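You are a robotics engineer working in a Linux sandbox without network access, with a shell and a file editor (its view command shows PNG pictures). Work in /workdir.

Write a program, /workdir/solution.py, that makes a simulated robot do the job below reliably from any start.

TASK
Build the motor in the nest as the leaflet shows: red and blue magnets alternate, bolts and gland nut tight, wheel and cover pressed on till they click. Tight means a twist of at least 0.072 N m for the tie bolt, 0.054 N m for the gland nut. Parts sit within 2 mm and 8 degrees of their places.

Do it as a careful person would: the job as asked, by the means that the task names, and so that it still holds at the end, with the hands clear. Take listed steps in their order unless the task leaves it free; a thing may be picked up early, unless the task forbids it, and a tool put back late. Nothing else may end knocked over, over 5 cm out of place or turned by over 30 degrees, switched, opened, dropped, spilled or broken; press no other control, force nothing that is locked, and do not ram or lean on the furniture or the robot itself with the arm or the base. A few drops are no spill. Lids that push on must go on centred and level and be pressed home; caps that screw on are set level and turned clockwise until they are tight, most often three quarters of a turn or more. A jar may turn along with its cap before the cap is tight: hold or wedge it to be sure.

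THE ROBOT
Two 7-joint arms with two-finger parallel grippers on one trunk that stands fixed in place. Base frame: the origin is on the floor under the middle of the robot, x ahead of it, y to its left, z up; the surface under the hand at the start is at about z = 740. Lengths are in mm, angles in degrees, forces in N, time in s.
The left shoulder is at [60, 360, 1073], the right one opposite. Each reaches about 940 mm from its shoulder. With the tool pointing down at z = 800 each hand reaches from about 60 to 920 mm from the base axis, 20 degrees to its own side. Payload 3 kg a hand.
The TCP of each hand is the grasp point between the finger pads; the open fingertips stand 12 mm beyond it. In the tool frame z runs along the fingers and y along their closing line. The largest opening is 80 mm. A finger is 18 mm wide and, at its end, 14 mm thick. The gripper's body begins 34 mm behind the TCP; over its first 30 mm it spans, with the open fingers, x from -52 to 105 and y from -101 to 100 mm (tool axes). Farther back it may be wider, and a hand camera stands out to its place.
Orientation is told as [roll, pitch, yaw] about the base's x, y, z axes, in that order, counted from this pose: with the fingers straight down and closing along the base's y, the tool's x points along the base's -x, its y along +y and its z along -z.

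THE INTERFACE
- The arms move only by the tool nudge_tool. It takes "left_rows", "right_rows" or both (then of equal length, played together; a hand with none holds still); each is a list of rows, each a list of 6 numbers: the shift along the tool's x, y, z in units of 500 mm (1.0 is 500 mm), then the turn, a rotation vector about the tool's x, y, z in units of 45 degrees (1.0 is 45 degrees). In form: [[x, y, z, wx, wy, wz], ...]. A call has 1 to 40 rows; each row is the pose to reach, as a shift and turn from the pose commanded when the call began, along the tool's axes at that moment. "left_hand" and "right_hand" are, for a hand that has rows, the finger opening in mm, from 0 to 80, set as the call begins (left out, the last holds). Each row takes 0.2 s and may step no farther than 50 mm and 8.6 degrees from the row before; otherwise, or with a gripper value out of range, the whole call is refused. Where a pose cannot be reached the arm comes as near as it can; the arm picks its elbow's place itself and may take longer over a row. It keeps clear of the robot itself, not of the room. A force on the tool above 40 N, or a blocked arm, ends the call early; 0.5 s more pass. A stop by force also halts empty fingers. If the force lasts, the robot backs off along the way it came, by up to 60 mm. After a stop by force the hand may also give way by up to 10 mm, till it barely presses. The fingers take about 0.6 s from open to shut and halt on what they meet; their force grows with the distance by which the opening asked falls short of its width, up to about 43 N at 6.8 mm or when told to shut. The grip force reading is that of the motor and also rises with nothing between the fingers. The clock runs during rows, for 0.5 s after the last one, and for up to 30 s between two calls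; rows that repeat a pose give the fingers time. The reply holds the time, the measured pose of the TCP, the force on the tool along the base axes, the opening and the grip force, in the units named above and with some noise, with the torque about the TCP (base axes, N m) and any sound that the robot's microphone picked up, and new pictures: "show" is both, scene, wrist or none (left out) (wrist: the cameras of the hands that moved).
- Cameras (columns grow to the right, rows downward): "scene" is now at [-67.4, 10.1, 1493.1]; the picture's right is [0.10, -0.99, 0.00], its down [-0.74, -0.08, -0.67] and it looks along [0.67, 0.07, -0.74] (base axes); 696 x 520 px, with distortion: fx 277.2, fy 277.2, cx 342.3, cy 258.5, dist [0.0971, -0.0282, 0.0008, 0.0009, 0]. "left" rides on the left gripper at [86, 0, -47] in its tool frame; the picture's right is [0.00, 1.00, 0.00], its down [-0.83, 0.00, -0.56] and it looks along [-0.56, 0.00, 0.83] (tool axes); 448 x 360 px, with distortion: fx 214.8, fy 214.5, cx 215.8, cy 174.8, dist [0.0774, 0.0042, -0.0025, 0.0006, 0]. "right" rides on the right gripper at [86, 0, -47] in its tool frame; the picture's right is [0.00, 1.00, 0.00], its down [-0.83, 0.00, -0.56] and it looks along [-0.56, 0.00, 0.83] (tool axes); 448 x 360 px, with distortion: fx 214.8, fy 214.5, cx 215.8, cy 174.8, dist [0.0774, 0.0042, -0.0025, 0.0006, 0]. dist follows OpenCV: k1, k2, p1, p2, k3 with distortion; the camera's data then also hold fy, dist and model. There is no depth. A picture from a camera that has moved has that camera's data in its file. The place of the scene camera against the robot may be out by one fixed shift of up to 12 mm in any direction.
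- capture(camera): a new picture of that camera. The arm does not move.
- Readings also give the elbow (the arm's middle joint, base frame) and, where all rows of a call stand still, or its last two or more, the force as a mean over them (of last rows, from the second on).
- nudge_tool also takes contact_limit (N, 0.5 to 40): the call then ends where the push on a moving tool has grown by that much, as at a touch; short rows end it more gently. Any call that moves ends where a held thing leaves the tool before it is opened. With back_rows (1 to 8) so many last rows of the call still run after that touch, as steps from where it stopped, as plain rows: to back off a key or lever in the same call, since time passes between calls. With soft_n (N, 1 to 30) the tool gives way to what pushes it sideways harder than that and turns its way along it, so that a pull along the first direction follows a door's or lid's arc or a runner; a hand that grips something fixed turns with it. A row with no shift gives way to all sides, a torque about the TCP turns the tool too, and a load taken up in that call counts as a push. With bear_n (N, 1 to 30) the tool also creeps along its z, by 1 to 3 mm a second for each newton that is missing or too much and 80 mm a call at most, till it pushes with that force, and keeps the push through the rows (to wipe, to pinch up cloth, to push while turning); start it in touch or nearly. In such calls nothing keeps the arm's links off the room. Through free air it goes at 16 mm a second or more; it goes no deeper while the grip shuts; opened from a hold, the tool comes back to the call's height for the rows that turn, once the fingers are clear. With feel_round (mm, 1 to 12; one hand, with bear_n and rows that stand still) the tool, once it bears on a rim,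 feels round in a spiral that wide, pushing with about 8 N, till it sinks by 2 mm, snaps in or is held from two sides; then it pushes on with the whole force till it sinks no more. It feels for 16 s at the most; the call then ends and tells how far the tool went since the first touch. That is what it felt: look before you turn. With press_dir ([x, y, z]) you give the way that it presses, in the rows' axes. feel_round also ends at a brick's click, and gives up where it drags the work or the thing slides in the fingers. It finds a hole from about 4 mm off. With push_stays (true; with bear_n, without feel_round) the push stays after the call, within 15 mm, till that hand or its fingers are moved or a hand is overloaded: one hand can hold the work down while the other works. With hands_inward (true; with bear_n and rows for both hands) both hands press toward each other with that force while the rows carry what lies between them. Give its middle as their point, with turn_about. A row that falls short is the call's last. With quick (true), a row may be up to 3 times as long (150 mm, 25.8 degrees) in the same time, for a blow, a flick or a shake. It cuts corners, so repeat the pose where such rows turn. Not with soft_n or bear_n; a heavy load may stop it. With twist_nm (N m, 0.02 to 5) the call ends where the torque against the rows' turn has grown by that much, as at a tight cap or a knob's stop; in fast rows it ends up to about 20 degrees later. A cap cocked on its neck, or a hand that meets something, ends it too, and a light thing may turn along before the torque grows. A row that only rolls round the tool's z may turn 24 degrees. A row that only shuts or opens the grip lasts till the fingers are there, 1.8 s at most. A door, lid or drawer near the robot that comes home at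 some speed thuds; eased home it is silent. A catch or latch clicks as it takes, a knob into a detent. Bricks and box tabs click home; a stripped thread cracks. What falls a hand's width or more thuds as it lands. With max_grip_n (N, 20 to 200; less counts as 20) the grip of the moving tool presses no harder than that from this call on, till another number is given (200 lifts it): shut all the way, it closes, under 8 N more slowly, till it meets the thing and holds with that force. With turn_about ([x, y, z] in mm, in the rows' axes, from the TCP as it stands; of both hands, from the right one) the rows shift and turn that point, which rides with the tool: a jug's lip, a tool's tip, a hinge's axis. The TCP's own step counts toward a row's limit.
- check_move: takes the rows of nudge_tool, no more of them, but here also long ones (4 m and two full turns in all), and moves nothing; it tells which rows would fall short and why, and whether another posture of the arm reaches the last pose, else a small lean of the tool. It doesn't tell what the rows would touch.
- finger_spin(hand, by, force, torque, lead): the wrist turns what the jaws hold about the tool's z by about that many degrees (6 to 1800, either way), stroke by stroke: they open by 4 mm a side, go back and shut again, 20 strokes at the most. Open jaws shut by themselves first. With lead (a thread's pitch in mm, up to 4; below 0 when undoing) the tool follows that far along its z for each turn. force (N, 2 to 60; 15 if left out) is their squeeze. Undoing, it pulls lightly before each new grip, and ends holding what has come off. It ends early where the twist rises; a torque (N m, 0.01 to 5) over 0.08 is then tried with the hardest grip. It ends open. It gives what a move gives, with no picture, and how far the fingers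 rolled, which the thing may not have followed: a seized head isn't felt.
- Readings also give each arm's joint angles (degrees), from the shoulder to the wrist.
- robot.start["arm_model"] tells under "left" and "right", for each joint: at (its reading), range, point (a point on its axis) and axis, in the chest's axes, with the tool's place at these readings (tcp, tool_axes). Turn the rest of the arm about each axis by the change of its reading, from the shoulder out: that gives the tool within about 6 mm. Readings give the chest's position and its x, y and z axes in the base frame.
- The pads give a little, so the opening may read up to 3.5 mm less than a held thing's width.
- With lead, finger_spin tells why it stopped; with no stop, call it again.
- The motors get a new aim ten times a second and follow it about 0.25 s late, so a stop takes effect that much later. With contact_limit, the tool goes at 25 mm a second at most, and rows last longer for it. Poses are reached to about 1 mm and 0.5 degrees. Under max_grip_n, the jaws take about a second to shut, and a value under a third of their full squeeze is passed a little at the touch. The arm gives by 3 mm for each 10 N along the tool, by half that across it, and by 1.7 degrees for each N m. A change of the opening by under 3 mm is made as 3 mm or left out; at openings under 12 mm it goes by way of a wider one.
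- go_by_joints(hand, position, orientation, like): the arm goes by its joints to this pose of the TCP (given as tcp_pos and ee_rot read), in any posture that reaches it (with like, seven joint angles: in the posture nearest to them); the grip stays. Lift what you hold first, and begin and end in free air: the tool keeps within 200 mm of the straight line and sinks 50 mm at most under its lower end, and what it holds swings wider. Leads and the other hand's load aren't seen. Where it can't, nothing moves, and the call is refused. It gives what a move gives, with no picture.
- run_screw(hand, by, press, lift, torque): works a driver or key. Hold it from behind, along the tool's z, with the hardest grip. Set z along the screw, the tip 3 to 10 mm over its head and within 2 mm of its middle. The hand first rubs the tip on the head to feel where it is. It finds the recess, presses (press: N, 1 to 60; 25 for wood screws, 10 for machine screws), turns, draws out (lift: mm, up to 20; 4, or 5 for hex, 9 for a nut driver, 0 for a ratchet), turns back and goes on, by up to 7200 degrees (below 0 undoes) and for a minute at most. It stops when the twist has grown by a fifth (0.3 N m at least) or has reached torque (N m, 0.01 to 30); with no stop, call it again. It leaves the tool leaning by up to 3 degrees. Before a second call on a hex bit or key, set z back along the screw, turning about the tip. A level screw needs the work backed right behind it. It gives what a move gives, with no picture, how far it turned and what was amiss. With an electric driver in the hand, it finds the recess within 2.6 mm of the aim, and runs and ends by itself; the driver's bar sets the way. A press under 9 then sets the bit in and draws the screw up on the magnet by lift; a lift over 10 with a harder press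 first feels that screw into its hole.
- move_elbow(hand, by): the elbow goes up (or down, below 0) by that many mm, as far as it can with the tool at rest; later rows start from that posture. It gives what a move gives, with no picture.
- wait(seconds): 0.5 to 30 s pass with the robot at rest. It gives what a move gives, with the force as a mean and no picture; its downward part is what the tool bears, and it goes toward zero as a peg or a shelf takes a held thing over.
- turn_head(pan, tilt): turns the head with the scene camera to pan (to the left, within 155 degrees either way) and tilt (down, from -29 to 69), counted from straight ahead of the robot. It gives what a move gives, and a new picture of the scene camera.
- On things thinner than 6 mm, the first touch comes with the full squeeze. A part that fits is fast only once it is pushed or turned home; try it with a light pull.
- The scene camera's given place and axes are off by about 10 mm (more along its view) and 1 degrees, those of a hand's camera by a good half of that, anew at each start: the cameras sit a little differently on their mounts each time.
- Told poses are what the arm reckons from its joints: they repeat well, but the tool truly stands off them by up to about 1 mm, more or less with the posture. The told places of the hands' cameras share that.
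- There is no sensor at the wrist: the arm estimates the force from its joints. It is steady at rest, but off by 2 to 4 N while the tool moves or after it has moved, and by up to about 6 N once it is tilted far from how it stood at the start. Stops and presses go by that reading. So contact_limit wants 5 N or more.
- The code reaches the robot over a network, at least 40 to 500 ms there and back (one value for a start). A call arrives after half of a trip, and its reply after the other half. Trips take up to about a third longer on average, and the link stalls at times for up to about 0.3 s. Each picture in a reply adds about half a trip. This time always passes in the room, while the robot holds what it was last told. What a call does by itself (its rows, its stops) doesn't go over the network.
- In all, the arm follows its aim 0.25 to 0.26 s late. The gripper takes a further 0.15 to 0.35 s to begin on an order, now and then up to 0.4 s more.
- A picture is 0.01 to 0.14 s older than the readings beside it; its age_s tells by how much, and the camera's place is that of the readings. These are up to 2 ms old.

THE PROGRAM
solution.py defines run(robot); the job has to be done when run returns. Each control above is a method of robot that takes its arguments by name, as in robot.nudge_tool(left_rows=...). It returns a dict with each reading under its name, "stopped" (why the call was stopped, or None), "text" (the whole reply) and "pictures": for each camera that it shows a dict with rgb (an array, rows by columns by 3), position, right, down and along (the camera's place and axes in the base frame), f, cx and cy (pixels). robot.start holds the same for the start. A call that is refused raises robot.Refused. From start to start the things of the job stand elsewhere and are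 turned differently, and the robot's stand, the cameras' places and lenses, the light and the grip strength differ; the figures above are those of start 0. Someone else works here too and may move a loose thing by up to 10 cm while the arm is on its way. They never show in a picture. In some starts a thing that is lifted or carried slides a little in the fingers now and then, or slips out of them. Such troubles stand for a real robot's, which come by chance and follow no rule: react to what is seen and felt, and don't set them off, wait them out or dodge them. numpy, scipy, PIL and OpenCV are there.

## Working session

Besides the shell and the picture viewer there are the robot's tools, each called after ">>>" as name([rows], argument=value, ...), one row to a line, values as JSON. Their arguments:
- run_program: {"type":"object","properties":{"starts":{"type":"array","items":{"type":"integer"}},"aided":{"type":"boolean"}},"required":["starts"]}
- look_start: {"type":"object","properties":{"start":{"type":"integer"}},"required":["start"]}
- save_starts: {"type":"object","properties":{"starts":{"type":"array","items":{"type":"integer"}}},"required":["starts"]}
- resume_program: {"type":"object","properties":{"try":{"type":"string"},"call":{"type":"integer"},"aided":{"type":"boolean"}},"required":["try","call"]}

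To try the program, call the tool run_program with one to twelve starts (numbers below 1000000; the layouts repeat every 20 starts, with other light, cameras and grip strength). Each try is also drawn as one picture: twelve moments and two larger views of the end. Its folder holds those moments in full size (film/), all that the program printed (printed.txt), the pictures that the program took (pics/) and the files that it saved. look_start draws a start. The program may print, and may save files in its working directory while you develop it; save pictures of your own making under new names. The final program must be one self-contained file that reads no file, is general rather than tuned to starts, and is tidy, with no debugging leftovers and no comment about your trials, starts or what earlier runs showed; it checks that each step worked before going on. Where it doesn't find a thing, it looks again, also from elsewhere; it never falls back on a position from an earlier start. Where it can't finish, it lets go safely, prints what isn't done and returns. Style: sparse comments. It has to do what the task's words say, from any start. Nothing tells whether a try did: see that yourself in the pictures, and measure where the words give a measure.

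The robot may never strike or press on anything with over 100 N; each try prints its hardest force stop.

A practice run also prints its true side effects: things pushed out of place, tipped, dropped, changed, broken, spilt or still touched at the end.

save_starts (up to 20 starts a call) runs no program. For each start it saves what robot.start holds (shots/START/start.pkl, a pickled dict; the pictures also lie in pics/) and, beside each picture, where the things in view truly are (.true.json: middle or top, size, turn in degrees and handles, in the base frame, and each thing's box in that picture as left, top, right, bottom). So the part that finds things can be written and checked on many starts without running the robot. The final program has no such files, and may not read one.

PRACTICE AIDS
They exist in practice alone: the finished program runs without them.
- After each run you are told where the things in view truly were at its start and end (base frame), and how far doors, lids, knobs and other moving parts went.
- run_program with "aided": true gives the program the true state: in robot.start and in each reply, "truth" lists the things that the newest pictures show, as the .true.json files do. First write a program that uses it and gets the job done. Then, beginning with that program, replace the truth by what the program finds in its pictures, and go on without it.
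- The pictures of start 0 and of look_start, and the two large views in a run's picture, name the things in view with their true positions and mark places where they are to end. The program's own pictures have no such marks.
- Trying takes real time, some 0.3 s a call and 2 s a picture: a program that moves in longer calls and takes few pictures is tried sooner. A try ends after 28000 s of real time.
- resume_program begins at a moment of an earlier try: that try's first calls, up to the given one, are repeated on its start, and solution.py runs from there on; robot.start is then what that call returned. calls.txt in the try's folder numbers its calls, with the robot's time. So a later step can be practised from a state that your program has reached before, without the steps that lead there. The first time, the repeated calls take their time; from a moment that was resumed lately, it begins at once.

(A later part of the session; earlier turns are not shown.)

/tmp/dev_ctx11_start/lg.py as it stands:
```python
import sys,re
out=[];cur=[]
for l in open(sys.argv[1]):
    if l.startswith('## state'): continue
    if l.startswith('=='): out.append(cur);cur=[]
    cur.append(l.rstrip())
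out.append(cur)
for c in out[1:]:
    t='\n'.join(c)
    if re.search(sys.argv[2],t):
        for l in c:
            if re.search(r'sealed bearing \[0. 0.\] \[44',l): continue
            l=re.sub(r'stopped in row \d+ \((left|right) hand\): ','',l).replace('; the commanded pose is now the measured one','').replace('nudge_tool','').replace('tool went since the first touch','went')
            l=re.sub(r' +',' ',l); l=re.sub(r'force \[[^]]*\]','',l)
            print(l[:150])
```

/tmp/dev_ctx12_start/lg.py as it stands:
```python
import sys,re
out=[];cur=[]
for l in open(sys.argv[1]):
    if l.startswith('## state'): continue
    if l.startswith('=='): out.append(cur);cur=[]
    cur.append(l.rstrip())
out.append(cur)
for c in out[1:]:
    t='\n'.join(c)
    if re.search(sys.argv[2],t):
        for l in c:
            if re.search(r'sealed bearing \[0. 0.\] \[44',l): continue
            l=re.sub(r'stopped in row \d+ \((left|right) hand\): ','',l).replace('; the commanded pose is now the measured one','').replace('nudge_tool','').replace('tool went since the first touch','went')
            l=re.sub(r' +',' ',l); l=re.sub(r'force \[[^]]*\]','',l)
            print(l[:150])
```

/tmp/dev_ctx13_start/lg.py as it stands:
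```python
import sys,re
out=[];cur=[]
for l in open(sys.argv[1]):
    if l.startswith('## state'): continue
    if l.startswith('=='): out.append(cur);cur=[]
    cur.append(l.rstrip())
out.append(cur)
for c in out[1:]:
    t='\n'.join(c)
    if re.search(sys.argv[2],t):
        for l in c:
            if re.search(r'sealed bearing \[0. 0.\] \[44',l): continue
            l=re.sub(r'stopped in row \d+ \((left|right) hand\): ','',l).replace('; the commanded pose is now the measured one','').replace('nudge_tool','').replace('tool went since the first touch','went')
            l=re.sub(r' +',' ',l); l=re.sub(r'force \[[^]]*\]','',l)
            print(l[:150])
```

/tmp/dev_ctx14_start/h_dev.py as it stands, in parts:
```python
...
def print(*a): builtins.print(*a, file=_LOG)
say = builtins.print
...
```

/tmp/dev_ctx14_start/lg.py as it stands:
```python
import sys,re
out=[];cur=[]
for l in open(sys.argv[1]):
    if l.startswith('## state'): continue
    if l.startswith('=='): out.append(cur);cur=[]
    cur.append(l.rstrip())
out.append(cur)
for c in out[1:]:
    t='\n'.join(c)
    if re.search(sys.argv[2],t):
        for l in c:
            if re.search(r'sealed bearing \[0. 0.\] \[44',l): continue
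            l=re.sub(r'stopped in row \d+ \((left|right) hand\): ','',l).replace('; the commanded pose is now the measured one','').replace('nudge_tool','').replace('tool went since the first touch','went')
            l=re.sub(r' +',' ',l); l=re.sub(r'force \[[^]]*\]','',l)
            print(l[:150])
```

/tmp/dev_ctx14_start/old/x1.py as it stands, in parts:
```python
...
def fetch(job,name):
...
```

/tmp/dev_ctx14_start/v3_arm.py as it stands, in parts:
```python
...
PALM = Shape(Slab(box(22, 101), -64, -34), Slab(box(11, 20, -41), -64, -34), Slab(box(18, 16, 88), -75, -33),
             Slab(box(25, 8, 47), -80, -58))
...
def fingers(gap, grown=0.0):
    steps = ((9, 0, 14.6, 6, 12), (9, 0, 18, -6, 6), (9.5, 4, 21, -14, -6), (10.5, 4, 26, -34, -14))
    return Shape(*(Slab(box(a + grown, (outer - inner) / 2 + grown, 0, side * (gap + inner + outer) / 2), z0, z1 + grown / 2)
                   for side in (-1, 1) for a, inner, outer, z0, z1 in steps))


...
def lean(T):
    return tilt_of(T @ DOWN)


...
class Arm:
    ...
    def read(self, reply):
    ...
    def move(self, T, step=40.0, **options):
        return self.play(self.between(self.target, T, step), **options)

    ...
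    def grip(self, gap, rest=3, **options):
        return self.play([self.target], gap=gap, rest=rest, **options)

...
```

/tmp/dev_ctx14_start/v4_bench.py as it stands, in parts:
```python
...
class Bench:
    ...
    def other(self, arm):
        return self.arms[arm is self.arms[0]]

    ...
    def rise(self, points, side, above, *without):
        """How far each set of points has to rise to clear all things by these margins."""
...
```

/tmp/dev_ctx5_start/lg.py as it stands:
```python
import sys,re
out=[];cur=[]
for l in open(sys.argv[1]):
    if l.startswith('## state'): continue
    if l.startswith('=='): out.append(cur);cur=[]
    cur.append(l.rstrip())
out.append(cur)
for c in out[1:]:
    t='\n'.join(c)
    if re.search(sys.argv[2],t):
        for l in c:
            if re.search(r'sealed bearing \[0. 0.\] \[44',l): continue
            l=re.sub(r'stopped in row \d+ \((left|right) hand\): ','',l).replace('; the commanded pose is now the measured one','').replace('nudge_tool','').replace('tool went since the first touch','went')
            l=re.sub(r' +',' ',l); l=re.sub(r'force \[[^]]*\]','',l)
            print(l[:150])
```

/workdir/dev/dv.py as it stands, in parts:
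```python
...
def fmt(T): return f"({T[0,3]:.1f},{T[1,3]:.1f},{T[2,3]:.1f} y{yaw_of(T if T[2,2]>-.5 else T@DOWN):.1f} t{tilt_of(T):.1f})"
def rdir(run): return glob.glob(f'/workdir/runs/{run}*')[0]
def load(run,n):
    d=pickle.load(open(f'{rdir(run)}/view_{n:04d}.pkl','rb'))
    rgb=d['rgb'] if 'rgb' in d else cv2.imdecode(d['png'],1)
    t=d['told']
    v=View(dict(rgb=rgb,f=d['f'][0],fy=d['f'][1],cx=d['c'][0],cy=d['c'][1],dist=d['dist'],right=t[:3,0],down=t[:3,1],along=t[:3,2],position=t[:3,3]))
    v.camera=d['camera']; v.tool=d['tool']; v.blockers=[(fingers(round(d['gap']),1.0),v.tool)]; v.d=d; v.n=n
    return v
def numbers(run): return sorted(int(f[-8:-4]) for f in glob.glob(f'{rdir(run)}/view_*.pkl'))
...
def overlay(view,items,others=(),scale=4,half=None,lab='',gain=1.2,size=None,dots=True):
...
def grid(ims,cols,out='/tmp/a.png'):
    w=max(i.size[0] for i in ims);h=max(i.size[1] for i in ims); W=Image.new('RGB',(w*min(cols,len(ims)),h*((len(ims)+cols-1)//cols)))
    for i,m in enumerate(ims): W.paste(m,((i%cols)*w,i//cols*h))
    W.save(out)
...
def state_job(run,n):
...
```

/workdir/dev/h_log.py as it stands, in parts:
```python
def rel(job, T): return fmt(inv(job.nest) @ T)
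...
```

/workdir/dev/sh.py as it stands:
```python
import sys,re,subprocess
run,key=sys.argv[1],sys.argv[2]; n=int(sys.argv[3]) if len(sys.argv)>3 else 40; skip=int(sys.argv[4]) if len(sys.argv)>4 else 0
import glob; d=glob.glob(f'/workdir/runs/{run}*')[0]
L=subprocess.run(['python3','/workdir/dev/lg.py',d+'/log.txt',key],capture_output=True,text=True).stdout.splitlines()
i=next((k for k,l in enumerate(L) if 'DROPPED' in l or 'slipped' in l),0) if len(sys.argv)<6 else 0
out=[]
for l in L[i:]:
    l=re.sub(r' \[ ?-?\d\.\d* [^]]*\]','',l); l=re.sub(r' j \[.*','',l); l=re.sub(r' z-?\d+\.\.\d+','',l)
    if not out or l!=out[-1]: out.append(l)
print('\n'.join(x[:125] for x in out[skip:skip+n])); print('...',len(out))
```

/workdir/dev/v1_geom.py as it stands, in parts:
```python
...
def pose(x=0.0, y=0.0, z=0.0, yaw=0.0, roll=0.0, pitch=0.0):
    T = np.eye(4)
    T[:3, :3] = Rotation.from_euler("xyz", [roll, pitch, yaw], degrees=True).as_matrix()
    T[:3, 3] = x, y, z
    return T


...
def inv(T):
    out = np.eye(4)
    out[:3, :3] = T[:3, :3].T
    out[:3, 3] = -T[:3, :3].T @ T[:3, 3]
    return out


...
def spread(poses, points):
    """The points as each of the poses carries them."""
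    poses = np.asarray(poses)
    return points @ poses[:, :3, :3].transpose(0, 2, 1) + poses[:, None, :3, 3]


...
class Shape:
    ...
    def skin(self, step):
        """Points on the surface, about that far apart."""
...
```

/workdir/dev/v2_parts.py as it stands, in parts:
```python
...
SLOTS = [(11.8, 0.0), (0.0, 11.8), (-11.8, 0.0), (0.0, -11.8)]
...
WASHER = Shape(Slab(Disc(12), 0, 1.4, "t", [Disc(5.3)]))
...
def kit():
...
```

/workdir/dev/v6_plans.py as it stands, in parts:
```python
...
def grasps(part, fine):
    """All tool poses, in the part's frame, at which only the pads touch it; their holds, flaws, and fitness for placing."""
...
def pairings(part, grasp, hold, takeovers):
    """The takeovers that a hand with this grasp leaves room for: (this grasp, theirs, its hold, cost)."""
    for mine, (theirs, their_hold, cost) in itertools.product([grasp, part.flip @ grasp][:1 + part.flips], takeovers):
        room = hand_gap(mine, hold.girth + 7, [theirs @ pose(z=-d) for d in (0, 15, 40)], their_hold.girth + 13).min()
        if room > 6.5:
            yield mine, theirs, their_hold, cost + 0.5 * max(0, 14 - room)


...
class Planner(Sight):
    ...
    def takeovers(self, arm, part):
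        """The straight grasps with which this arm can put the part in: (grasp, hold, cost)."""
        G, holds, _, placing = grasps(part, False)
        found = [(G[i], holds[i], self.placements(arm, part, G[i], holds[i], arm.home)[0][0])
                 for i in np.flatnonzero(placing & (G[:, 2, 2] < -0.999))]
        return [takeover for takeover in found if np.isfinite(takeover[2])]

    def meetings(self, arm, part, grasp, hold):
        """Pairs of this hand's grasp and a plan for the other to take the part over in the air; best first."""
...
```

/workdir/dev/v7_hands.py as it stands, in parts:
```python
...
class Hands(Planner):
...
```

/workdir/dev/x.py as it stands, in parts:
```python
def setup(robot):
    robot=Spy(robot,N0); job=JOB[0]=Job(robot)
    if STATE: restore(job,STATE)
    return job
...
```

```bash
cd /workdir/dev; python3 sh.py 041_start380 '== fit hall' 60; echo; python3 sh.py 041_start393 '== fit hall' 22
```

```text
DROPPED hall board row 3 of 20 at (-30.0,-254.9,37.0 y-0.1 t0.3)
 confirm v580 False 0.23 (-38.2,-307.2,17.0 y-0.4 t0.1) TRUE[-41, -291, 16] y-112 t40
 confirm v580 True 0.69 (-135.5,-226.1,0.8 y-0.1 t0.1) TRUE[-137, -226, 16] y174 t0
 confirm v580 True 0.74 (10.2,-230.6,0.1 y-0.1 t0.4) TRUE[10, -231, 8] y20 t0
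 recognise v582 799 0.32 (-40.8,-290.6,15.8 y-24.1 t151.3) TRUE[-41, -291, 16] y-112 t40
 recognise v589 963 0.36 (-40.8,-290.0,18.5 y-62.2 t152.3) TRUE[-41, -291, 16] y-112 t40
 FOUND hall board (-40.8,-290.0,18.5 y-152.2 t152.3) TRUE[-41, -291, 16] y-112 t40
 confirm v597 True 0.31 (-40.2,-290.6,17.1 y26.7 t27.7) TRUE[-41, -291, 16] y-112 t40
 confirm v598 True 0.33 (-39.6,-290.7,17.2 y25.8 t27.7) TRUE[-41, -291, 16] y-112 t40
 confirm v598 True 0.31 (-39.9,-290.6,16.9 y26.0 t27.7) TRUE[-41, -291, 16] y-112 t40
 [601 ] row 1 (right): the force on the tool passed its limit at 40 N (the readings are from after the stop)
the hall board was not gripped well
 confirm v604 False 0.29 (-38.7,-289.7,16.9 y30.7 t27.7) TRUE[-39, -291, 15] y-133 t37
the hall board is not where it was
 confirm v608 False 0.27 (-37.1,-311.9,16.9 y0.3 t0.1) TRUE[-39, -291, 15] y-133 t37
 confirm v608 True 0.72 (18.3,-393.3,0.2 y-0.1 t0.1) TRUE[18, -394, 5] y12 t0
 confirm v608 True 0.71 (-135.6,-226.2,0.7 y-0.1 t0.1) TRUE[-137, -226, 16] y174 t0
 confirm v608 True 0.74 (10.0,-230.7,-0.2 y-0.1 t0.3) TRUE[10, -231, 8] y20 t0
 recognise v610 730 0.44 (-39.0,-291.6,13.2 y-124.9 t145.6) TRUE[-39, -291, 15] y-133 t37
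 FOUND hall board (-38.8,-292.5,11.9 y-34.9 t34.4) TRUE[-39, -291, 15] y-133 t37
 confirm v614 True 0.55 (-38.4,-292.8,11.5 y-35.5 t34.3) TRUE[-39, -291, 15] y-133 t37
 confirm v615 True 0.42 (-38.4,-292.7,11.4 y-35.1 t34.7) TRUE[-39, -291, 15] y-133 t37
 confirm v615 True 0.48 (-38.6,-292.9,11.6 y-35.2 t34.7) TRUE[-39, -291, 15] y-133 t37
 gripped right (0.2,-0.3,9.8 y130.0 t145.0) lean 5 cost 17 gap 39.6
 HANDED False
 ASIDE (-132.6,-140.3,4.9 y-100.4 t15.0)
 confirm v627 True 0.67 (-136.0,-225.4,1.1 y-0.1 t0.1) TRUE[-137, -226, 16] y174 t0
 recognise v629 882 0.38 (-132.2,-140.3,0.0 y73.6 t0.1) TRUE[-133, -141, 4] y167 t0
 recognise v638 203 0.44 (-131.8,-141.1,4.6 y117.3 t165.9) TRUE[-133, -141, 4] y167 t0
 recognise v642 757 0.41 (-132.5,-141.1,-0.0 y79.7 t0.1) TRUE[-133, -141, 4] y167 t0
 recognise v647 846 0.41 (-132.4,-141.3,-0.0 y79.7 t0.3) TRUE[-133, -141, 4] y167 t0
 FOUND hall board (-131.8,-141.1,4.6 y-62.7 t165.9) TRUE[-133, -141, 4] y167 t0
 confirm v656 True 0.38 (-131.7,-141.5,4.5 y-153.3 t165.9) TRUE[-133, -141, 4] y167 t0
 confirm v657 True 0.38 (-133.3,-138.4,4.3 y-152.2 t165.9) TRUE[-133, -141, 4] y167 t0
 confirm v657 True 0.33 (-131.8,-141.7,4.5 y-153.3 t165.9) TRUE[-133, -141, 4] y167 t0
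 gripped left (0.0,-0.0,-9.5 y-80.0 t14.9) lean 1 cost 10 gap 39.3
 [661 ] row 15 (left): the held thing left the tool
the hall board slipped out of the left hand
 confirm v665 True 0.68 (-135.9,-226.5,1.0 y-0.1 t0.2) TRUE[-137, -226, 16] y174 t0
 recognise v671 33 0.52 (-140.0,-144.7,4.0 y93.4 t164.7) TRUE[-141, -145, 4] y-176 t0
 FOUND hall board (-140.1,-144.3,2.4 y-86.6 t15.3) TRUE[-141, -145, 4] y-176 t0
 confirm v674 True 0.42 (-140.6,-144.4,2.3 y-88.6 t15.4) TRUE[-141, -145, 4] y-176 t0
 confirm v675 True 0.34 (-142.5,-141.9,2.4 y-89.2 t15.3) TRUE[-141, -145, 4] y-176 t0
 confirm v675 True 0.37 (-139.8,-145.3,2.3 y-88.9 t15.3) TRUE[-141, -145, 4] y-176 t0
 gripped left (0.9,0.3,11.8 y20.0 t164.9) lean 1 cost 9 gap 39.3
 in hand v679 0.29 0.44 load (0.0,1.2,135.4 y0.5 t0.1) TRUE[-3, 0, 136] y-79 t15
 [681 ] row 2 (left): touch
 lowered to 5.6 (0.9,0.7,122.2 y0.6 t0.2) 
 [684 ] the left went: [-0.3, 1.8, -0.5]
 MISSED
 in hand v687 0.45 SLID load (0.2,1.6,133.0 y0.6 t0.4) TRUE[-3, 1, 137] y-79 t1
 [689 ] row 2 (left): touch
 [690 ] row 2 (left): touch
 [691 ] row 2 (left): touch
 lowered to 5.3 (0.1,0.1,120.2 y0.7 t0.4) 
 [694 ] the left went: [1.8, 1.5, -0.7]
 sunk
 inspect v698 False 0.35 | rival 0.52 (-1.8,0.3,120.6 y3.6 t3.9) TRUE[-2, 0, 124] y-79 t0 | base (-0.1,0.4
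the hall board does not sit in its place
... 59

DROPPED hall board row 3 of 20 at (-30.0,-254.8,37.2 y-0.4 t0.6)
 confirm v411 False 0.23 (-37.6,-307.0,16.7 y-1.2 t0.0) TRUE[-41, -295, 17] y-115 t41
 confirm v411 True 0.8 (24.0,-235.9,0.7 y-0.1 t0.1) TRUE[25, -237, 5] y23 t0
 recognise v413 686 0.36 (-39.3,-297.3,12.7 y87.1 t44.4) TRUE[-41, -295, 17] y-115 t41
 FOUND hall board (-39.9,-296.3,13.8 y-92.9 t135.6) TRUE[-41, -295, 17] y-115 t41
 confirm v417 True 0.42 (-40.2,-295.2,13.7 y-88.3 t135.8) TRUE[-41, -295, 17] y-115 t41
 confirm v418 True 0.59 (-40.3,-295.6,13.8 y-89.4 t135.8) TRUE[-41, -295, 17] y-115 t41
 confirm v418 True 0.48 (-40.5,-295.3,14.2 y-88.7 t135.8) TRUE[-41, -295, 17] y-115 t41
 gripped right (-2.0,1.1,-7.4 y-30.0 t45.0) lean 3 cost 10 gap 39.5
 held v424 0.46 leans 75.0 61.0 (-219.9,-94.1,122.3 y125.3 t64.3) TRUE[-221, -97, 122] y-25 t115
 gripped left (0.3,0.2,8.5 y-150.0 t179.8) lean 64 cost 31 gap 39.5
 HANDED (-220.0,-94.0,122.3 y125.2 t64.3)
 in hand v437 0.37 0 load (0.3,0.5,136.3 y0.3 t0.5) TRUE[0, 0, 134] y-162 t178
 [439 ] row 1 (left): touch
 lowered to 7.9 (-0.0,1.2,126.4 y-0.2 t0.5) 
 [442 ] the left went: [-2.8, 1.8, -6.1] | row 4 (left): it sank and bears again, or is held from two sides
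 lowered to 1.5 (-1.9,2.3,120.0 y-0.2 t0.8) 
 MISSED
 in hand v446 0.38 0 load (0.7,1.0,135.7 y0.2 t1.0) TRUE[1, 1, 134] y-162 t178
 [448 ] row 1 (left): touch
 lowered to 7.9 (-1.2,0.9,126.0 y0.2 t0.3) 
 lowered to 2.3 (-1.1,0.9,120.4 y-0.1 t0.4) 
... 55
```

```bash
cd /workdir/dev; cat > /tmp/p.py <<'E'
exec(open('/workdir/dev/dv.py').read())
ims=[]
for run,n0,name,k in (('041_start393',413,'hall board',417),('041_start380',582,'hall board',597),('041_start380',629,'hall board',656),('041_start380',638,'hall board',656)):
    for n in [x for x in numbers(run) if x>=n0][:3]+[k]:
        v=load(run,n); T=load(run,k).d['poses'][name]
        sh=kit()[name].shape
        ims.append(overlay(v,[(sh,T)],size=300,lab=f'{run} {n}',gain=1.4))
grid(ims,4)
E
OMP_NUM_THREADS=1 python3 /tmp/p.py
```

```text
(no output)
```

View /tmp/a.png

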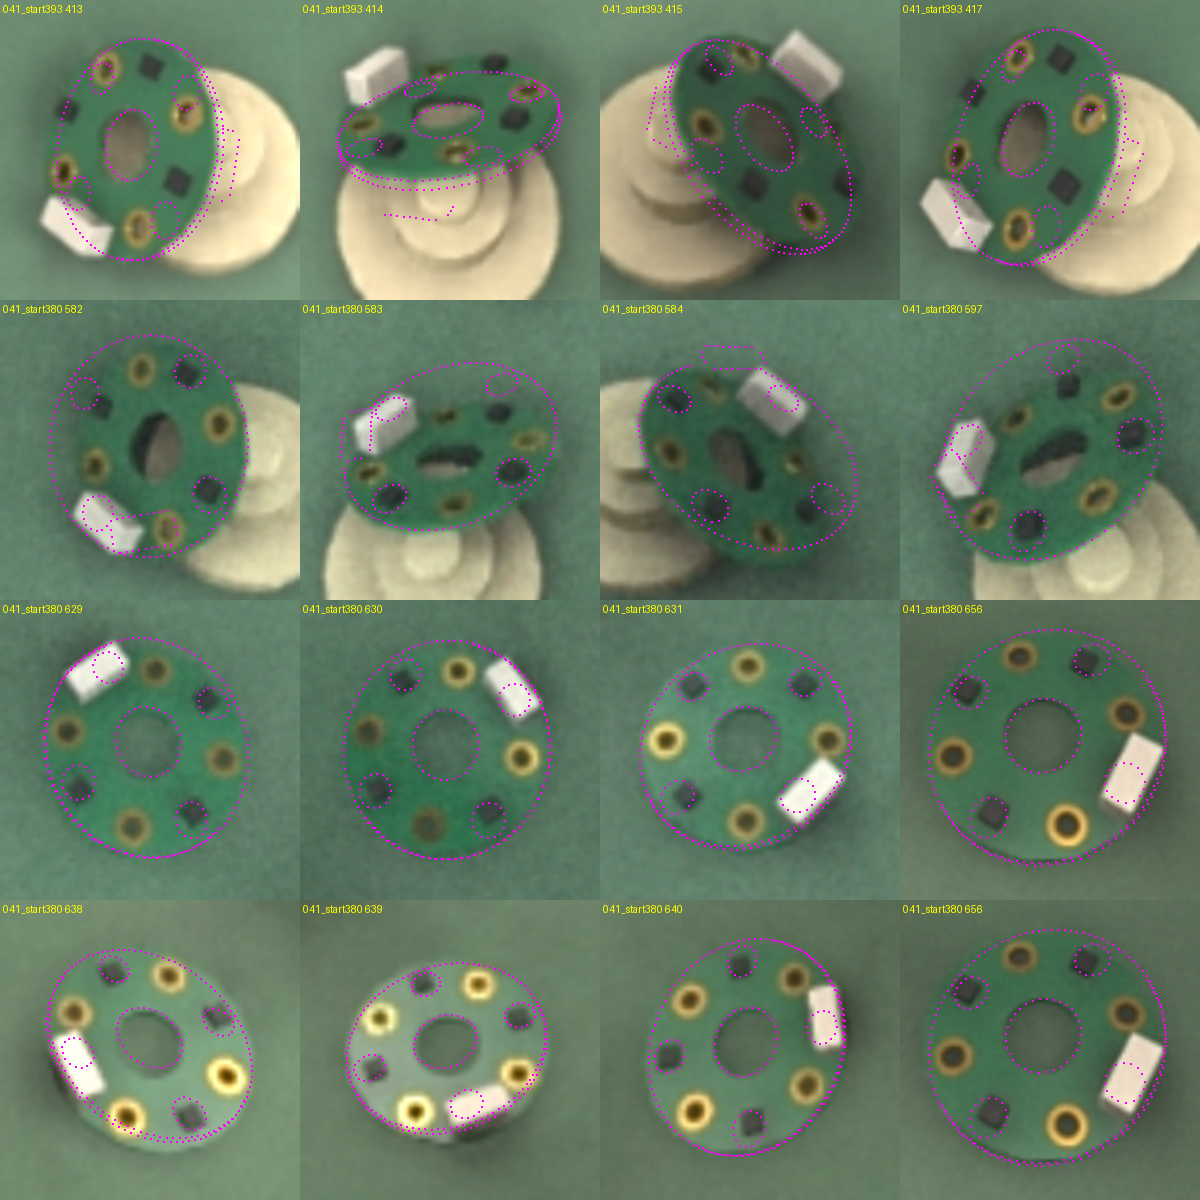

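```bash
cd /workdir/dev; ls /tmp/cases | wc -l; grep -n "^== " ../runs/041_start394/log.txt | head -12; ls ../runs/041_start394/state*; python3 sh.py 041_start394 '== fit magnet 4' 200 | grep -v confirm | cut -c1-100 | tail -32 | head -24
```

```text
60
1:== g  t=0
12:== fit flange t=292
22:== fit front bearing t=326
33:== fit rotor t=376
43:== square_up rotor t=412
45:== fit magnet 1 t=412
89:== withdraw  t=618
91:== fit magnet 2 t=624
269:== fit magnet 3 t=1506
283:== fit magnet 4 t=1543
420:== withdraw  t=2192
422:== square_up rotor t=2198
../runs/041_start394/state_104.pkl
../runs/041_start394/state_115.pkl
../runs/041_start394/state_172.pkl
../runs/041_start394/state_174.pkl
../runs/041_start394/state_431.pkl
../runs/041_start394/state_444.pkl
../runs/041_start394/state_651.pkl
../runs/041_start394/state_653.pkl
../runs/041_start394/state_670.pkl
../runs/041_start394/state_696.pkl
../runs/041_start394/state_713.pkl
../runs/041_start394/state_73.pkl
../runs/041_start394/state_730.pkl
../runs/041_start394/state_744.pkl
../runs/041_start394/state_767.pkl
../runs/041_start394/state_778.pkl
../runs/041_start394/state_789.pkl
../runs/041_start394/state_85.pkl
../runs/041_start394/state_880.pkl
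../runs/041_start394/state_890.pkl
../runs/041_start394/state_893.pkl
../runs/041_start394/state_896.pkl
../runs/041_start394/state_899.pkl
../runs/041_start394/state_905.pkl
../runs/041_start394/state_916.pkl
../runs/041_start394/state_937.pkl
../runs/041_start394/state_956.pkl
../runs/041_start394/state_986.pkl
../runs/041_start394/state_988.pkl
 [562 ] row 3 (right): touch
 ASIDE (-130.4,-145.4,2.0 y4.4 t90.2)
 gripped right (-0.9,10.4,14.8 y175.1 t90.0) lean 1 cost 25 gap 28.4
 HANDED False
 [571 ] row 3 (right): touch
 ASIDE (-130.5,-144.9,2.0 y3.5 t89.9)
 gripped right (-0.6,10.7,14.8 y175.2 t90.0) lean 2 cost 27 gap 28.4
 HANDED False
 [580 ] row 3 (right): touch
 ASIDE (-129.8,-144.8,2.1 y2.0 t89.9)
no hand can get at the magnet 4
 recognise v588 354 0.71 (-129.5,-174.5,2.1 y-179.5 t90.1) TRUE[-129, -160, 2] y4 t90
 FOUND magnet 4 (-129.5,-174.5,2.1 y-179.5 t90.1) TRUE[-129, -160, 2] y4 t90
 redness -1.04
 gripped right (0.0,-10.8,30.2 y-90.0 t89.8) lean 0 cost 26 gap 11.0
 held v602 0.45 leans 45.0 45.0 (-219.6,8.6,68.5 y-179.9 t44.3) TRUE[-220, 19, 79] y91 t46
 gripped left (-0.0,-0.1,27.0 y90.0 t179.8) lean 45 cost 34 gap 11.4
 HANDED (-219.6,8.5,68.6 y-179.8 t44.8)
 [616 ] heard: thud | row 22 (left): the held thing left the tool
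the magnet 4 slipped out of the left hand
 redness 0.07
 recognise v624 237 0.13 (-7.9,154.2,-0.0 y1.4 t0.4) TRUE[-51, 162, 6] y-175 t90
 recognise v628 251 0.55 (-49.6,147.3,6.1 y94.4 t88.7) TRUE[-51, 162, 6] y-175 t90
 FOUND magnet 4 (-49.6,147.3,6.1 y94.4 t88.7) TRUE[-51, 162, 6] y-175 t90
```

```bash
cd /workdir/dev; sed -n 91,268p ../runs/041_start394/log.txt | grep -v "confirm\|redness" | sed 's/ j \[.*//; s/ z-\?[0-9]*\.\.[0-9]*//' | cut -c1-110 | head -50; cat > /tmp/m.py <<'E'
exec(open('/workdir/dev/dv.py').read())
run='041_start394'; job=state_job(run,444); v=load(run,474); p=job.parts['magnet 4']; p.pose=v.d['poses']['magnet 4']; p.seat=pose(*SLOTS[2],59,270)
print([ (k,q.seat is not None and q.seat[:2,3]) for k,q in job.parts.items() if 'magnet' in k])
for s in (0,2):
  p.seat=pose(*SLOTS[s],59,90*(s+1))
  picks=job.picks(p,True); tk={a:job.takeovers(job.other(a),p) for a in job.arms}
  print(s,{a.side:[(fmt(g),round(c)) for g,h,c in t] for a,t in tk.items()})
  for h in range(4):
    q=[x for x in picks if x.hold is p.holds[h]]
    print(h,len(q),[(x.arm.side,round(x.cost),len(list(pairings(p,x.grasp,x.hold,tk[x.arm])))) for x in q[:6]])
  passing=[x for x in picks if tk[x.arm]][:300]
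  plan=next((x for x in passing if any(pairings(p,x.grasp,x.hold,tk[x.arm]))),None)
  print(plan and (plan.cost,p.holds.index(plan.hold),plan.arm.side,len(job.meetings(plan.arm,p,plan.grasp,plan.hold))))
E
OMP_NUM_THREADS=1 python3 /tmp/m.py
```

```text
== fit magnet 2 t=624
   gripped right (0.0,0.4,26.8 y90.0 t180.0) lean 0 cost 3 gap 11.4
DROPPED magnet 2 row 5 of 18 at (-40.7,-122.1,85.5 y1.1 t0.2)
   recognise v189 127 0.47 (-42.4,-130.2,16.1 y-0.2 t0.0) TRUE[-42, -130, 31] y-90 t0
   recognise v193 83 0.54 (-8.0,-64.8,3.6 y2.4 t87.8) TRUE[-8, -79, 2] y-149 t90
   FOUND magnet 2 (-8.0,-64.8,3.6 y2.4 t87.8) TRUE[-8, -79, 2] y-149 t90
   STROKE magnet 2 (-7.3,-64.7,3.7 y1.8 t87.9) None 1 True
   STROKE magnet 2 (-7.3,-64.7,3.7 y1.8 t87.9) None 1 False
no hand can get at the magnet 2
   recognise v204 116 0.52 (-43.4,-128.2,16.0 y22.3 t0.5) TRUE[-42, -130, 31] y-90 t0
   FOUND magnet 2 (-43.4,-128.2,16.0 y22.3 t0.5) TRUE[-42, -130, 31] y-90 t0
   gripped right (0.0,-0.0,26.9 y90.0 t179.9) lean 1 cost 4 gap 11.7
   in hand v214 0.42 0 [ 0.01 -0.02  0.08  0.04  0.07  0.01] load (0.4,13.1,127.0 y0.2 t1.0) TRUE[0, 15, 141] 
   [216 ] row 1 (right): touch
   lowered to 14.6 (0.9,13.9,89.4 y0.3 t0.6) force [-1.8  1.4  1.5]
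   [219 ] the right tool went since the first touch: [0.8, -2.9, -0.4]
   MISSED [ 0.1 -3.7 34.5]
   in hand v222 0.42 0.39 [-0.   -0.13 -0.26  0.24  0.12 -0.  ] load (-0.1,12.2,126.2 y0.1 t0.3) TRUE[0, 14, 1
   [224 ] row 1 (right): touch
   lowered to 13.8 (-0.4,12.8,88.7 y3.0 t0.6) force [-0.8 -0.1  0.6]
the magnet 2 slipped out of the right hand
   recognise v234 444 0.59 (-12.8,69.0,3.9 y159.7 t90.3) TRUE[-3, 81, 2] y122 t90
   FOUND magnet 2 (-12.8,69.0,3.9 y159.7 t90.3) TRUE[-3, 81, 2] y122 t90
   STROKE magnet 2 (-13.2,69.3,3.9 y160.2 t90.3) (0, array([-1.,  0.,  0.])) 133 True
   STROKE magnet 2 (-13.2,69.3,3.9 y160.2 t90.3) (0, array([-1.,  0.,  0.])) 133 False
   gripped right (0.1,0.0,199.1 y-0.0 t179.9) lean 1 cost 2 gap 41.8
   in hand v247 0.77 0 [ 0.12 -0.13 -0.02  0.23 -0.05  0.06] load (47.8,82.2,27.1 y0.1 t0.3) 
   STROKE magnet 2 (-12.6,69.3,3.9 y160.5 t90.3) (0, array([-1.,  0.,  0.])) 143 True
   STROKE magnet 2 (-12.6,69.3,3.9 y160.5 t90.3) (0, array([-1.,  0.,  0.])) 143 False
   in hand v252 0.74 0 [ 0.13 -0.11  0.02  0.18 -0.3  -0.  ] load (30.5,80.1,27.4 y0.1 t0.2) 
   STROKE magnet 2 (-30.6,82.8,3.9 y128.0 t90.3) (0, array([ 0.81, -0.59,  0.  ])) 282 False
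   in hand v257 0.74 0 [ 0.13 -0.14  0.06  0.17 -0.25 -0.01] load (49.8,77.5,27.6 y0.1 t0.2) 
   STROKE magnet 2 (-19.0,66.7,3.9 y138.7 t90.3) (0, array([0.95, 0.31, 0.  ])) 302 False
   in hand v262 0.75 0 [ 0.15 -0.14  0.04  0.16  0.06  0.01] load (63.0,78.9,27.4 y0.1 t0.2) 
   STROKE magnet 2 (-2.5,73.4,3.9 y139.0 t90.3) (0, array([1., 0., 0.])) 311 False
   in hand v267 0.74 0 [ 0.17 -0.15  0.09  0.14  0.4  -0.  ] load (81.7,80.4,27.3 y-0.0 t0.1) 
   STROKE magnet 2 (10.2,66.1,3.9 y152.6 t90.3) (0, array([-0.95,  0.31,  0.  ])) 330 True
   STROKE magnet 2 (10.2,66.1,3.9 y152.6 t90.3) (0, array([-0.95,  0.31,  0.  ])) 330 False
   in hand v272 0.74 0 [ 0.19 -0.14  0.13  0.17  0.2  -0.1 ] load (49.9,59.9,27.4 y-25.2 t0.3) 
   STROKE magnet 2 (-4.3,75.8,3.8 y153.4 t90.3) (0, array([1., 0., 0.])) 344 False
   in hand v277 0.75 0 [ 0.15 -0.19  0.05  0.12  0.45 -0.02] load (75.3,72.2,27.5 y-15.1 t0.1) 
   STROKE magnet 2 (8.7,68.1,3.8 y163.5 t90.3) (0, array([-1.,  0.,  0.])) 352 True
   STROKE magnet 2 (8.7,68.1,3.8 y163.5 t90.3) (0, array([-1.,  0.,  0.])) 352 False
   in hand v282 0.76 0 [ 0.16 -0.19  0.09  0.11  0.42 -0.03] load (48.5,67.2,28.0 y-14.6 t0.2) 
   STROKE magnet 2 (-11.1,76.1,3.8 y154.2 t90.3) (0, array([1., 0., 0.])) 353 False
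   in hand v287 0.75 0 [ 0.18 -0.14  0.12  0.11  0.54 -0.07] load (65.2,64.3,27.1 y-24.7 t0.2) 
   STROKE magnet 2 (-0.8,69.9,3.7 y155.1 t90.3) (0, array([1., 0., 0.])) 354 False
   in hand v292 0.75 0 [ 0.2  -0.15  0.2   0.08  0.7  -0.03] load (75.2,67.6,27.2 y-15.0 t0.7) 
   STROKE magnet 2 (9.2,65.7,3.7 y153.1 t90.3) (1, array([-0.95,  0.31,  0.  ])) 354 True
   STROKE magnet 2 (9.2,65.7,3.7 y153.1 t90.3) (1, array([-0.95,  0.31,  0.  ])) 354 False
[('magnet 1', array([ 0. , 11.8])), ('magnet 2', array([ 0. , 11.8])), ('magnet 3', array([11.8,  0. ])), ('magnet 4', array([-11.8,   0. ]))]
0 {'left': [('(0.0,0.0,27.0 y90.0 t180.0)', 17), ('(0.0,0.0,27.0 y-90.0 t180.0)', 17)], 'right': [('(0.0,0.0,27.0 y90.0 t180.0)', 17), ('(0.0,0.0,27.0 y-90.0 t180.0)', 17)]}
0 0 []
1 0 []
2 0 []
3 122 [('right', 24, 0), ('right', 24, 0), ('right', 24, 0), ('right', 24, 0), ('right', 26, 0), ('right', 26, 0)]
None
2 {'left': [('(0.0,0.0,27.0 y90.0 t180.0)', 17), ('(0.0,0.0,27.0 y-90.0 t180.0)', 17)], 'right': [('(0.0,0.0,27.0 y90.0 t180.0)', 17), ('(0.0,0.0,27.0 y-90.0 t180.0)', 17)]}
0 0 []
1 0 []
2 0 []
3 122 [('right', 24, 0), ('right', 24, 0), ('right', 24, 0), ('right', 24, 0), ('right', 26, 0), ('right', 26, 0)]
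None
```

```bash
cd /workdir/dev; cat > /tmp/m.py <<'E'
exec(open('/workdir/dev/dv.py').read())
run='041_start394'; job=state_job(run,444); v=load(run,474); p=job.parts['magnet 4']; p.pose=v.d['poses']['magnet 4']
for k,T in v.d['poses'].items(): job.parts[k].pose=T
print(inv(job.nest)@p.pose, {k:fmt(inv(job.nest)@q.pose) for k,q in job.parts.items() if q.pose is not None and np.linalg.norm(q.middle-p.middle)<130})
G,holds,flaws,pl=grasps(p,True); hold=p.holds[0]; T=p.pose@G
ch=np.flatnonzero((holds == hold) & (lean(T) < 43) & (np.abs(T[:, 2, 1]) < 0.45)); T=T[ch]; print(len(ch))
tips=[job.rise(spread(T, fingers(round(gap)).skin(5)), 0.6, 0.6, p) for gap in (hold.width, hold.girth + 6, hold.girth + 13)]
palm=job.rise(spread(T, PALM.skin(11)), 5, 2.8, p); i=np.argsort(lean(T))[:8]
print(lean(T)[i],[t[i] for t in tips],palm[i])
E
OMP_NUM_THREADS=1 python3 /tmp/m.py
```

```text
[[   0.99    0.17   -0.   -130.27]
 [  -0.     -0.     -1.   -145.1 ]
 [  -0.17    0.99   -0.      2.98]
 [   0.      0.      0.      1.  ]] {'magnet 4': '(-130.3,-145.1,3.0 y-9.8 t90.0)', 'wheel': '(-116.8,-90.5,0.1 y-0.0 t0.1)'}
170
[9.72 9.72 9.72 9.72 9.72 9.72 9.72 9.72] [array([12.92, 12.92, 12.92, 12.92, 12.92, 12.92, 12.92, 12.92]), array([13.43, 13.43, 13.43, 13.43, 13.43, 13.43, 13.43, 13.43]), array([14.02, 14.02, 14.02, 14.02, 14.02, 14.02, 14.02, 14.02])] [-16.64 -16.64 -16.64 -16.64 -16.64 -16.64 -16.64 -16.64]
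```

```bash
cd /workdir/dev; ls /tmp/cases | wc -l; python3 sh.py 041_start396 '== fit washer' 14; grep -n "" ../runs/041_start396/calls.txt | sed -n '1,3p'; cat > /tmp/p.py <<'E'
exec(open('/workdir/dev/dv.py').read())
import re
L=open(rdir('041_start396')+'/log.txt').read().split('== fit washer')[1]
ns=sorted({int(x) for x in re.findall(r'confirm v(\d+)',L)})[:9]; print(ns)
ims=[]
for n in ns[1:9]:
    v=load('041_start396',n); T=v.d['poses']['washer']
    ims.append(overlay(v,[(WASHER,T)],size=300,half=45,lab=f'{n}',gain=1.0))
grid(ims,4)
E
OMP_NUM_THREADS=1 python3 /tmp/p.py
```

```text
95
DROPPED washer row 3 of 22 at (68.5,330.3,44.1 y-4.2 t0.6)
 confirm v255 False 0.26 (82.0,388.2,16.9 y-0.0 t0.0) TRUE[75, 362, 9] y-94 t0
 recognise v257 94 0.93 (75.5,361.6,8.0 y-0.0 t0.0) TRUE[75, 362, 9] y-94 t0
 FOUND washer (75.5,361.6,8.0 y-0.0 t0.0) TRUE[75, 362, 9] y-94 t0
 confirm v261 True 0.97 (75.6,361.9,8.0 y-0.0 t0.0) TRUE[75, 362, 9] y-94 t0
 confirm v262 True 0.92 (74.9,361.0,8.0 y-0.0 t0.2) TRUE[75, 362, 9] y-94 t0
 confirm v262 True 0.87 (75.7,361.7,7.4 y-0.0 t0.1) TRUE[75, 362, 9] y-94 t0
the washer was not gripped well
 confirm v272 True 0.97 (75.6,361.7,8.0 y-0.0 t0.1) TRUE[75, 362, 9] y-94 t0
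 confirm v273 True 0.93 (74.7,361.0,8.0 y-0.0 t0.2) TRUE[75, 362, 9] y-94 t0
 confirm v273 True 0.83 (75.7,361.6,7.4 y-0.0 t0.2) TRUE[75, 362, 9] y-94 t0
the washer was not gripped well
 confirm v282 True 0.97 (75.5,361.8,8.0 y-0.0 t0.2) TRUE[75, 362, 9] y-94 t0
 confirm v283 True 0.93 (74.7,360.9,8.0 y-0.0 t0.1) TRUE[75, 362, 9] y-94 t0
... 20
1:1 1.0 s nudge_tool
2:2 3.1 s go_by_joints
3:3 3.9 s nudge_tool
[245, 246, 255, 261, 262, 272, 273, 282, 283]
```

View /tmp/a.png

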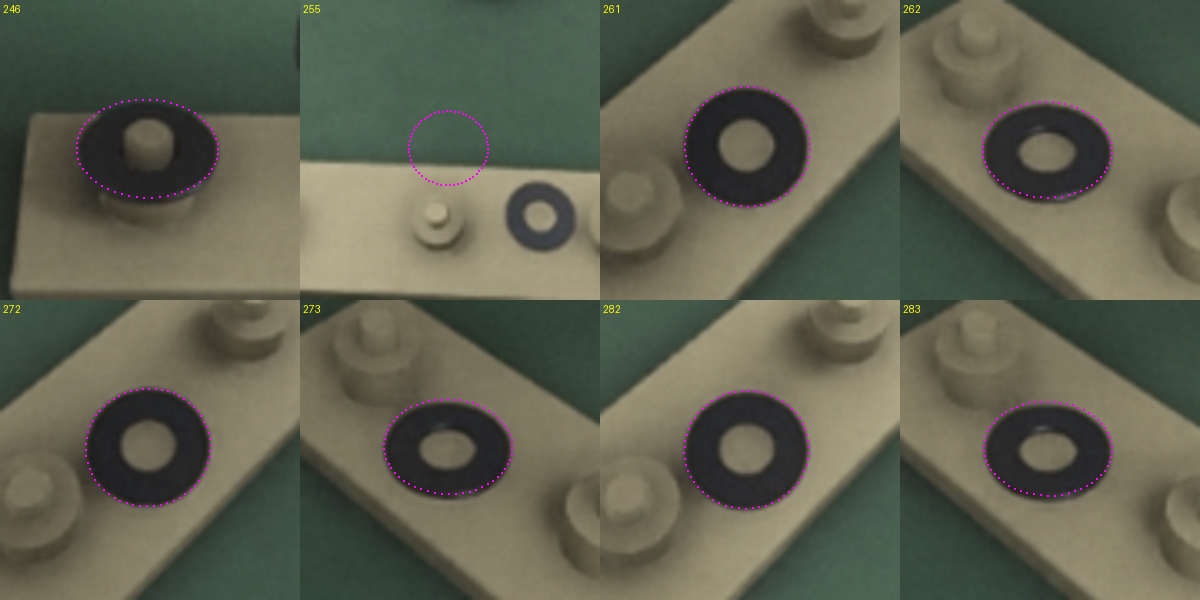

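```bash
cd /workdir/dev; cat x1.py; echo ------; cat x2.py; echo -----; cat h_dev.py | head -90; cat mk.py; ls ../runs/041_start396/state*; sed -n 240,275p ../runs/041_start396/calls.txt | tr '\n' ';'
```

```text
def setup(robot):
    robot=Spy(robot,N0); job=JOB[0]=Job(robot)
    if STATE: restore(job,STATE)
    return job
def main(job, last=99):
    steps = job.steps()[getattr(job,'done',0):last]
    if STATE or job.persist(job.survey, tries=2):
        while steps and job.persist(*steps[0][:2]): steps.pop(0)
    if job.nest is not None: job.persist(job.withdraw, tries=3)
    say("not done: " + steps[0][1].name if steps else "the motor is built", f"t={job.robot.t:.0f}")
------
def run(robot):
  try: main(setup(robot))
  except Exception as e: traceback.print_exc(file=_LOG); say('ERR',repr(e))
-----


# ================= dev harness
import pickle, time, os, traceback, builtins, warnings
np.set_printoptions(precision=2, suppress=True, linewidth=190)
_LOG = open('log.txt', 'w', buffering=1)
def print(*a): builtins.print(*a, file=_LOG)
say = builtins.print
TRUE_NAME = {"flange": "flange", "rotor": "rotor", "stator": "stator", "shield": "shield", "wheel": "wheel", "cover": "cover", "gland nut": "nut", "hall board": "board", "balance ring": "ring", "washer": "washer"}
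def tn(name): return TRUE_NAME.get(name) or [w for w in ('bearing', 'magnet', 'bolt', 'driver') if w in name][0]
class Spy:
    def __init__(s, robot, n0=0):
        s._r = robot; s.start = robot.start; s.n = n0; s.truth = {}; s.latest = []; s.note(robot.start); s.Refused = robot.Refused; s.t = robot.start.get('t', 0); s.hard = ''; s.limit = 1e9
    def note(s, o):
        if o.get('truth'):
            s.latest = o['truth']
            for t in o['truth']: s.truth[t['name']] = t
    def __getattr__(s, name):
        f = getattr(s._r, name)
        def g(**k):
            if s.t > s.limit: raise RuntimeError('dev time limit')
            o = f(**k); s.n += 1; s.note(o); s.t = o.get('t', s.t)
            known = ("stops so far", 'left_', 'right_', 't:', 'chest', 'head', 'left joints', 'right joints', 'truth')
            extra = [l for l in o['text'].split('\n') if not l.startswith(known) and l != s.hard]
            for l in extra:
                if l.startswith('hardest press'): s.hard = l
            if extra and name not in ('capture', 'move_elbow'):
                t = ' | '.join(extra)
                for a, b in (("; the commanded pose now lies on the row's line, as far along as the tool got", ''), ('the force on the tool changed by as much as was asked', 'touch'), ('; the commanded pose is now the measured one', ''), ('stopped in row', 'row'), (' hand)', ')')): t = t.replace(a, b)
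                print(f'   [{s.n} {name.replace("nudge_tool", "")}]', t[:300])
            return o
        return g
def fmt(T): return f"({T[0,3]:.1f},{T[1,3]:.1f},{T[2,3]:.1f} y{yaw_of(T if T[2,2]>-.5 else T@DOWN):.1f} t{tilt_of(T):.1f})"
SKIP = ('robot', 'arms', 'parts')
def snapshot(job, tag):
    d = dict(parts={k: {a: getattr(p, a) for a in ('pose', 'fitted', 'seat', 'lost', 'colour', 'oriented', 'fast')} for k, p in job.parts.items()},
             job={k: v for k, v in job.__dict__.items() if k not in SKIP},
             arms=[{k: (v.name if k == 'part' and v else v.__dict__ if k == 'hold' and v else v) for k, v in a.__dict__.items() if k not in ('robot', 'reply')} for a in job.arms])
    pickle.dump(d, open(f'state_{job.robot.n}.pkl', 'wb')); print(f'## state {job.robot.n} t={job.robot.t:.0f} {tag}')
def restore(job, d):
    for k, v in d['parts'].items(): job.parts[k].__dict__.update(v)
    job.__dict__.update(d['job'])
    for a, s in zip(job.arms, d['arms']):
        a.__dict__.update(s)
        if a.part: a.part = job.parts[a.part]
        if isinstance(a.hold, dict): h = Hold(1, 1); h.__dict__.update(a.hold); a.hold = h
        a.reply = {}
def truths(job, name, near, within=60):
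    return [t for t in job.robot.latest if t['name'].endswith(tn(name)) and np.linalg.norm(np.array(t['centre'][:2]) - near[:2]) < within]
def tt(job, name, near, within=45, rel=None):
    rel = job.nest[:3, 3] if rel is None else rel
    ts = sorted(truths(job, name, near, within), key=lambda t: np.linalg.norm(np.array(t['centre']) - near))[:1]
    return ' '.join(f"TRUE{np.round(np.array(t['centre']) - rel).astype(int).tolist()} z{t['foot_top_z'][0]-740:.0f}..{t['foot_top_z'][1]-740:.0f} y{t['yaw']:.0f} t{t['tilt']}" for t in ts)
def after(cls, name):
    def deco(hook):
        f = getattr(cls, name)
        def g(self, *a, **k):
            r = f(self, *a, **k); hook(self, r, *a, **k); return r
        setattr(cls, name, g)
    return deco
JOB = [None]
@after(Arm, 'view')
def _(arm, v):
    job = JOB[0]
    pickle.dump(dict(f=v.f, c=v.c, dist=v.dist, told=v.told, camera=v.camera, tool=v.tool, gap=arm.gap, side=arm.side, truth=job.robot.latest, nest=job.nest, part=arm.part and arm.part.name, grasp=arm.grasp,
                     other=(job.other(arm).tool, job.other(arm).gap), png=cv2.imencode('.png', v.rgb)[1], poses={k: p.pose for k, p in job.parts.items()}), open(f'view_{job.robot.n:04d}.pkl', 'wb'))
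    v.n = job.robot.n
_settle = settle
def settle(views, shape, T, *a, **k):
    fit = _settle(views, shape, T, *a, **k); LAST[:] = [fit]; return fit
LAST = []
import sys,os,glob,pickle,base64
src=''.join(open(f).read() for f in sorted(glob.glob('v[0-9]_*.py')))
if sys.argv[1]!='final':
    for a,b in (("        return worth(best) > 0.25\n","        self.verdict = best, fits[1:]\n"),("        off = untwist(inv(goal) @ askew.pose)\n","        self.verdict = seated, askew\n")):
        assert src.count(a)==1; src=src.replace(a,b+a)
    src+=open('h_dev.py').read()+open('h_log.py').read()
    if len(sys.argv)>3:
        d=glob.glob(f'../runs/{sys.argv[2]}*')[0]
        src+=f"\nimport base64\nN0={sys.argv[3]}\nSTATE=pickle.loads(base64.b64decode({base64.b64encode(open(f'{d}/state_{sys.argv[3]}.pkl','rb').read())!r}))\n"
    else: src+="\nN0=0\nSTATE=None\n"
    src+=open(sys.argv[1]).read()
open('../solution.py','w').write(src)
compile(src,'s','exec')
../runs/041_start396/state_111.pkl
../runs/041_start396/state_122.pkl
../runs/041_start396/state_136.pkl
../runs/041_start396/state_148.pkl
../runs/041_start396/state_164.pkl
../runs/041_start396/state_176.pkl
../runs/041_start396/state_195.pkl
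../runs/041_start396/state_224.pkl
../runs/041_start396/state_244.pkl
../runs/041_start396/state_300.pkl
../runs/041_start396/state_302.pkl
../runs/041_start396/state_331.pkl
../runs/041_start396/state_344.pkl
../runs/041_start396/state_356.pkl
../runs/041_start396/state_367.pkl
../runs/041_start396/state_379.pkl
../runs/041_start396/state_387.pkl
../runs/041_start396/state_390.pkl
../runs/041_start396/state_393.pkl
../runs/041_start396/state_396.pkl
../runs/041_start396/state_412.pkl
../runs/041_start396/state_447.pkl
../runs/041_start396/state_469.pkl
../runs/041_start396/state_483.pkl
../runs/041_start396/state_514.pkl
../runs/041_start396/state_516.pkl
../runs/041_start396/state_67.pkl
../runs/041_start396/state_94.pkl
240 752.7 s nudge_tool;241 754.4 s nudge_tool;242 755.4 s nudge_tool;243 757.8 s nudge_tool;244 762.2 s nudge_tool;245 767.6 s nudge_tool;246 772.8 s nudge_tool;247 774.3 s nudge_tool;248 776.0 s nudge_tool;249 778.0 s nudge_tool;250 779.3 s nudge_tool;251 780.3 s nudge_tool;252 784.4 s nudge_tool;253 788.5 s nudge_tool;254 792.9 s nudge_tool;255 796.8 s nudge_tool;256 801.5 s nudge_tool;257 804.9 s nudge_tool;258 809.0 s nudge_tool;259 813.0 s nudge_tool;260 818.7 s nudge_tool;261 820.9 s nudge_tool;262 826.0 s nudge_tool;263 827.6 s nudge_tool;264 829.6 s nudge_tool;265 831.7 s nudge_tool;266 833.5 s nudge_tool;267 834.7 s nudge_tool;268 836.8 s nudge_tool;269 838.6 s nudge_tool;270 840.0 s move_elbow;271 840.9 s nudge_tool;272 845.3 s nudge_tool;273 850.5 s nudge_tool;274 852.0 s nudge_tool;275 854.1 s nudge_tool;
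```

```bash
cd /workdir/dev; cat > x8.py <<'E'
def close_on(self, part, at, plan):
    arm, hold, T = plan.arm, plan.hold, at @ plan.grasp
    say('plan',rel(self,T),'lean',lean(T),'grasp',fmt(plan.grasp),'opening',plan.opening)
    arm.move(T, contact_limit=10, rest=2); say('at',(arm.tool-T)[:3,3],arm.force)
    for k in range(6):
        if k: arm.move(arm.target @ pose(z=0.5), rest=2)
        f=arm.force.copy(); s=arm.grip(0, rest=4); say(k,'tool',rel(self,arm.tool),'target',rel(self,arm.target),'force',f,arm.force,'gap',arm.gap,s)
        if arm.gap>5: break
        arm.grip(hold.girth+8)
    raise RuntimeError
Hands.close_on=close_on
def run(robot):
  try:
    job=setup(robot); p=job.parts['washer']; p.pose=job.nest@pose(75.5,361.6,8); p.lost=False
    job.fetch(p)
  except Exception as e: traceback.print_exc(file=_LOG); say('ERR',repr(e))
E
cat x1.py x8.py > x.py; python3 mk.py x.py 041_start396 302
```

```text
(no output)
```

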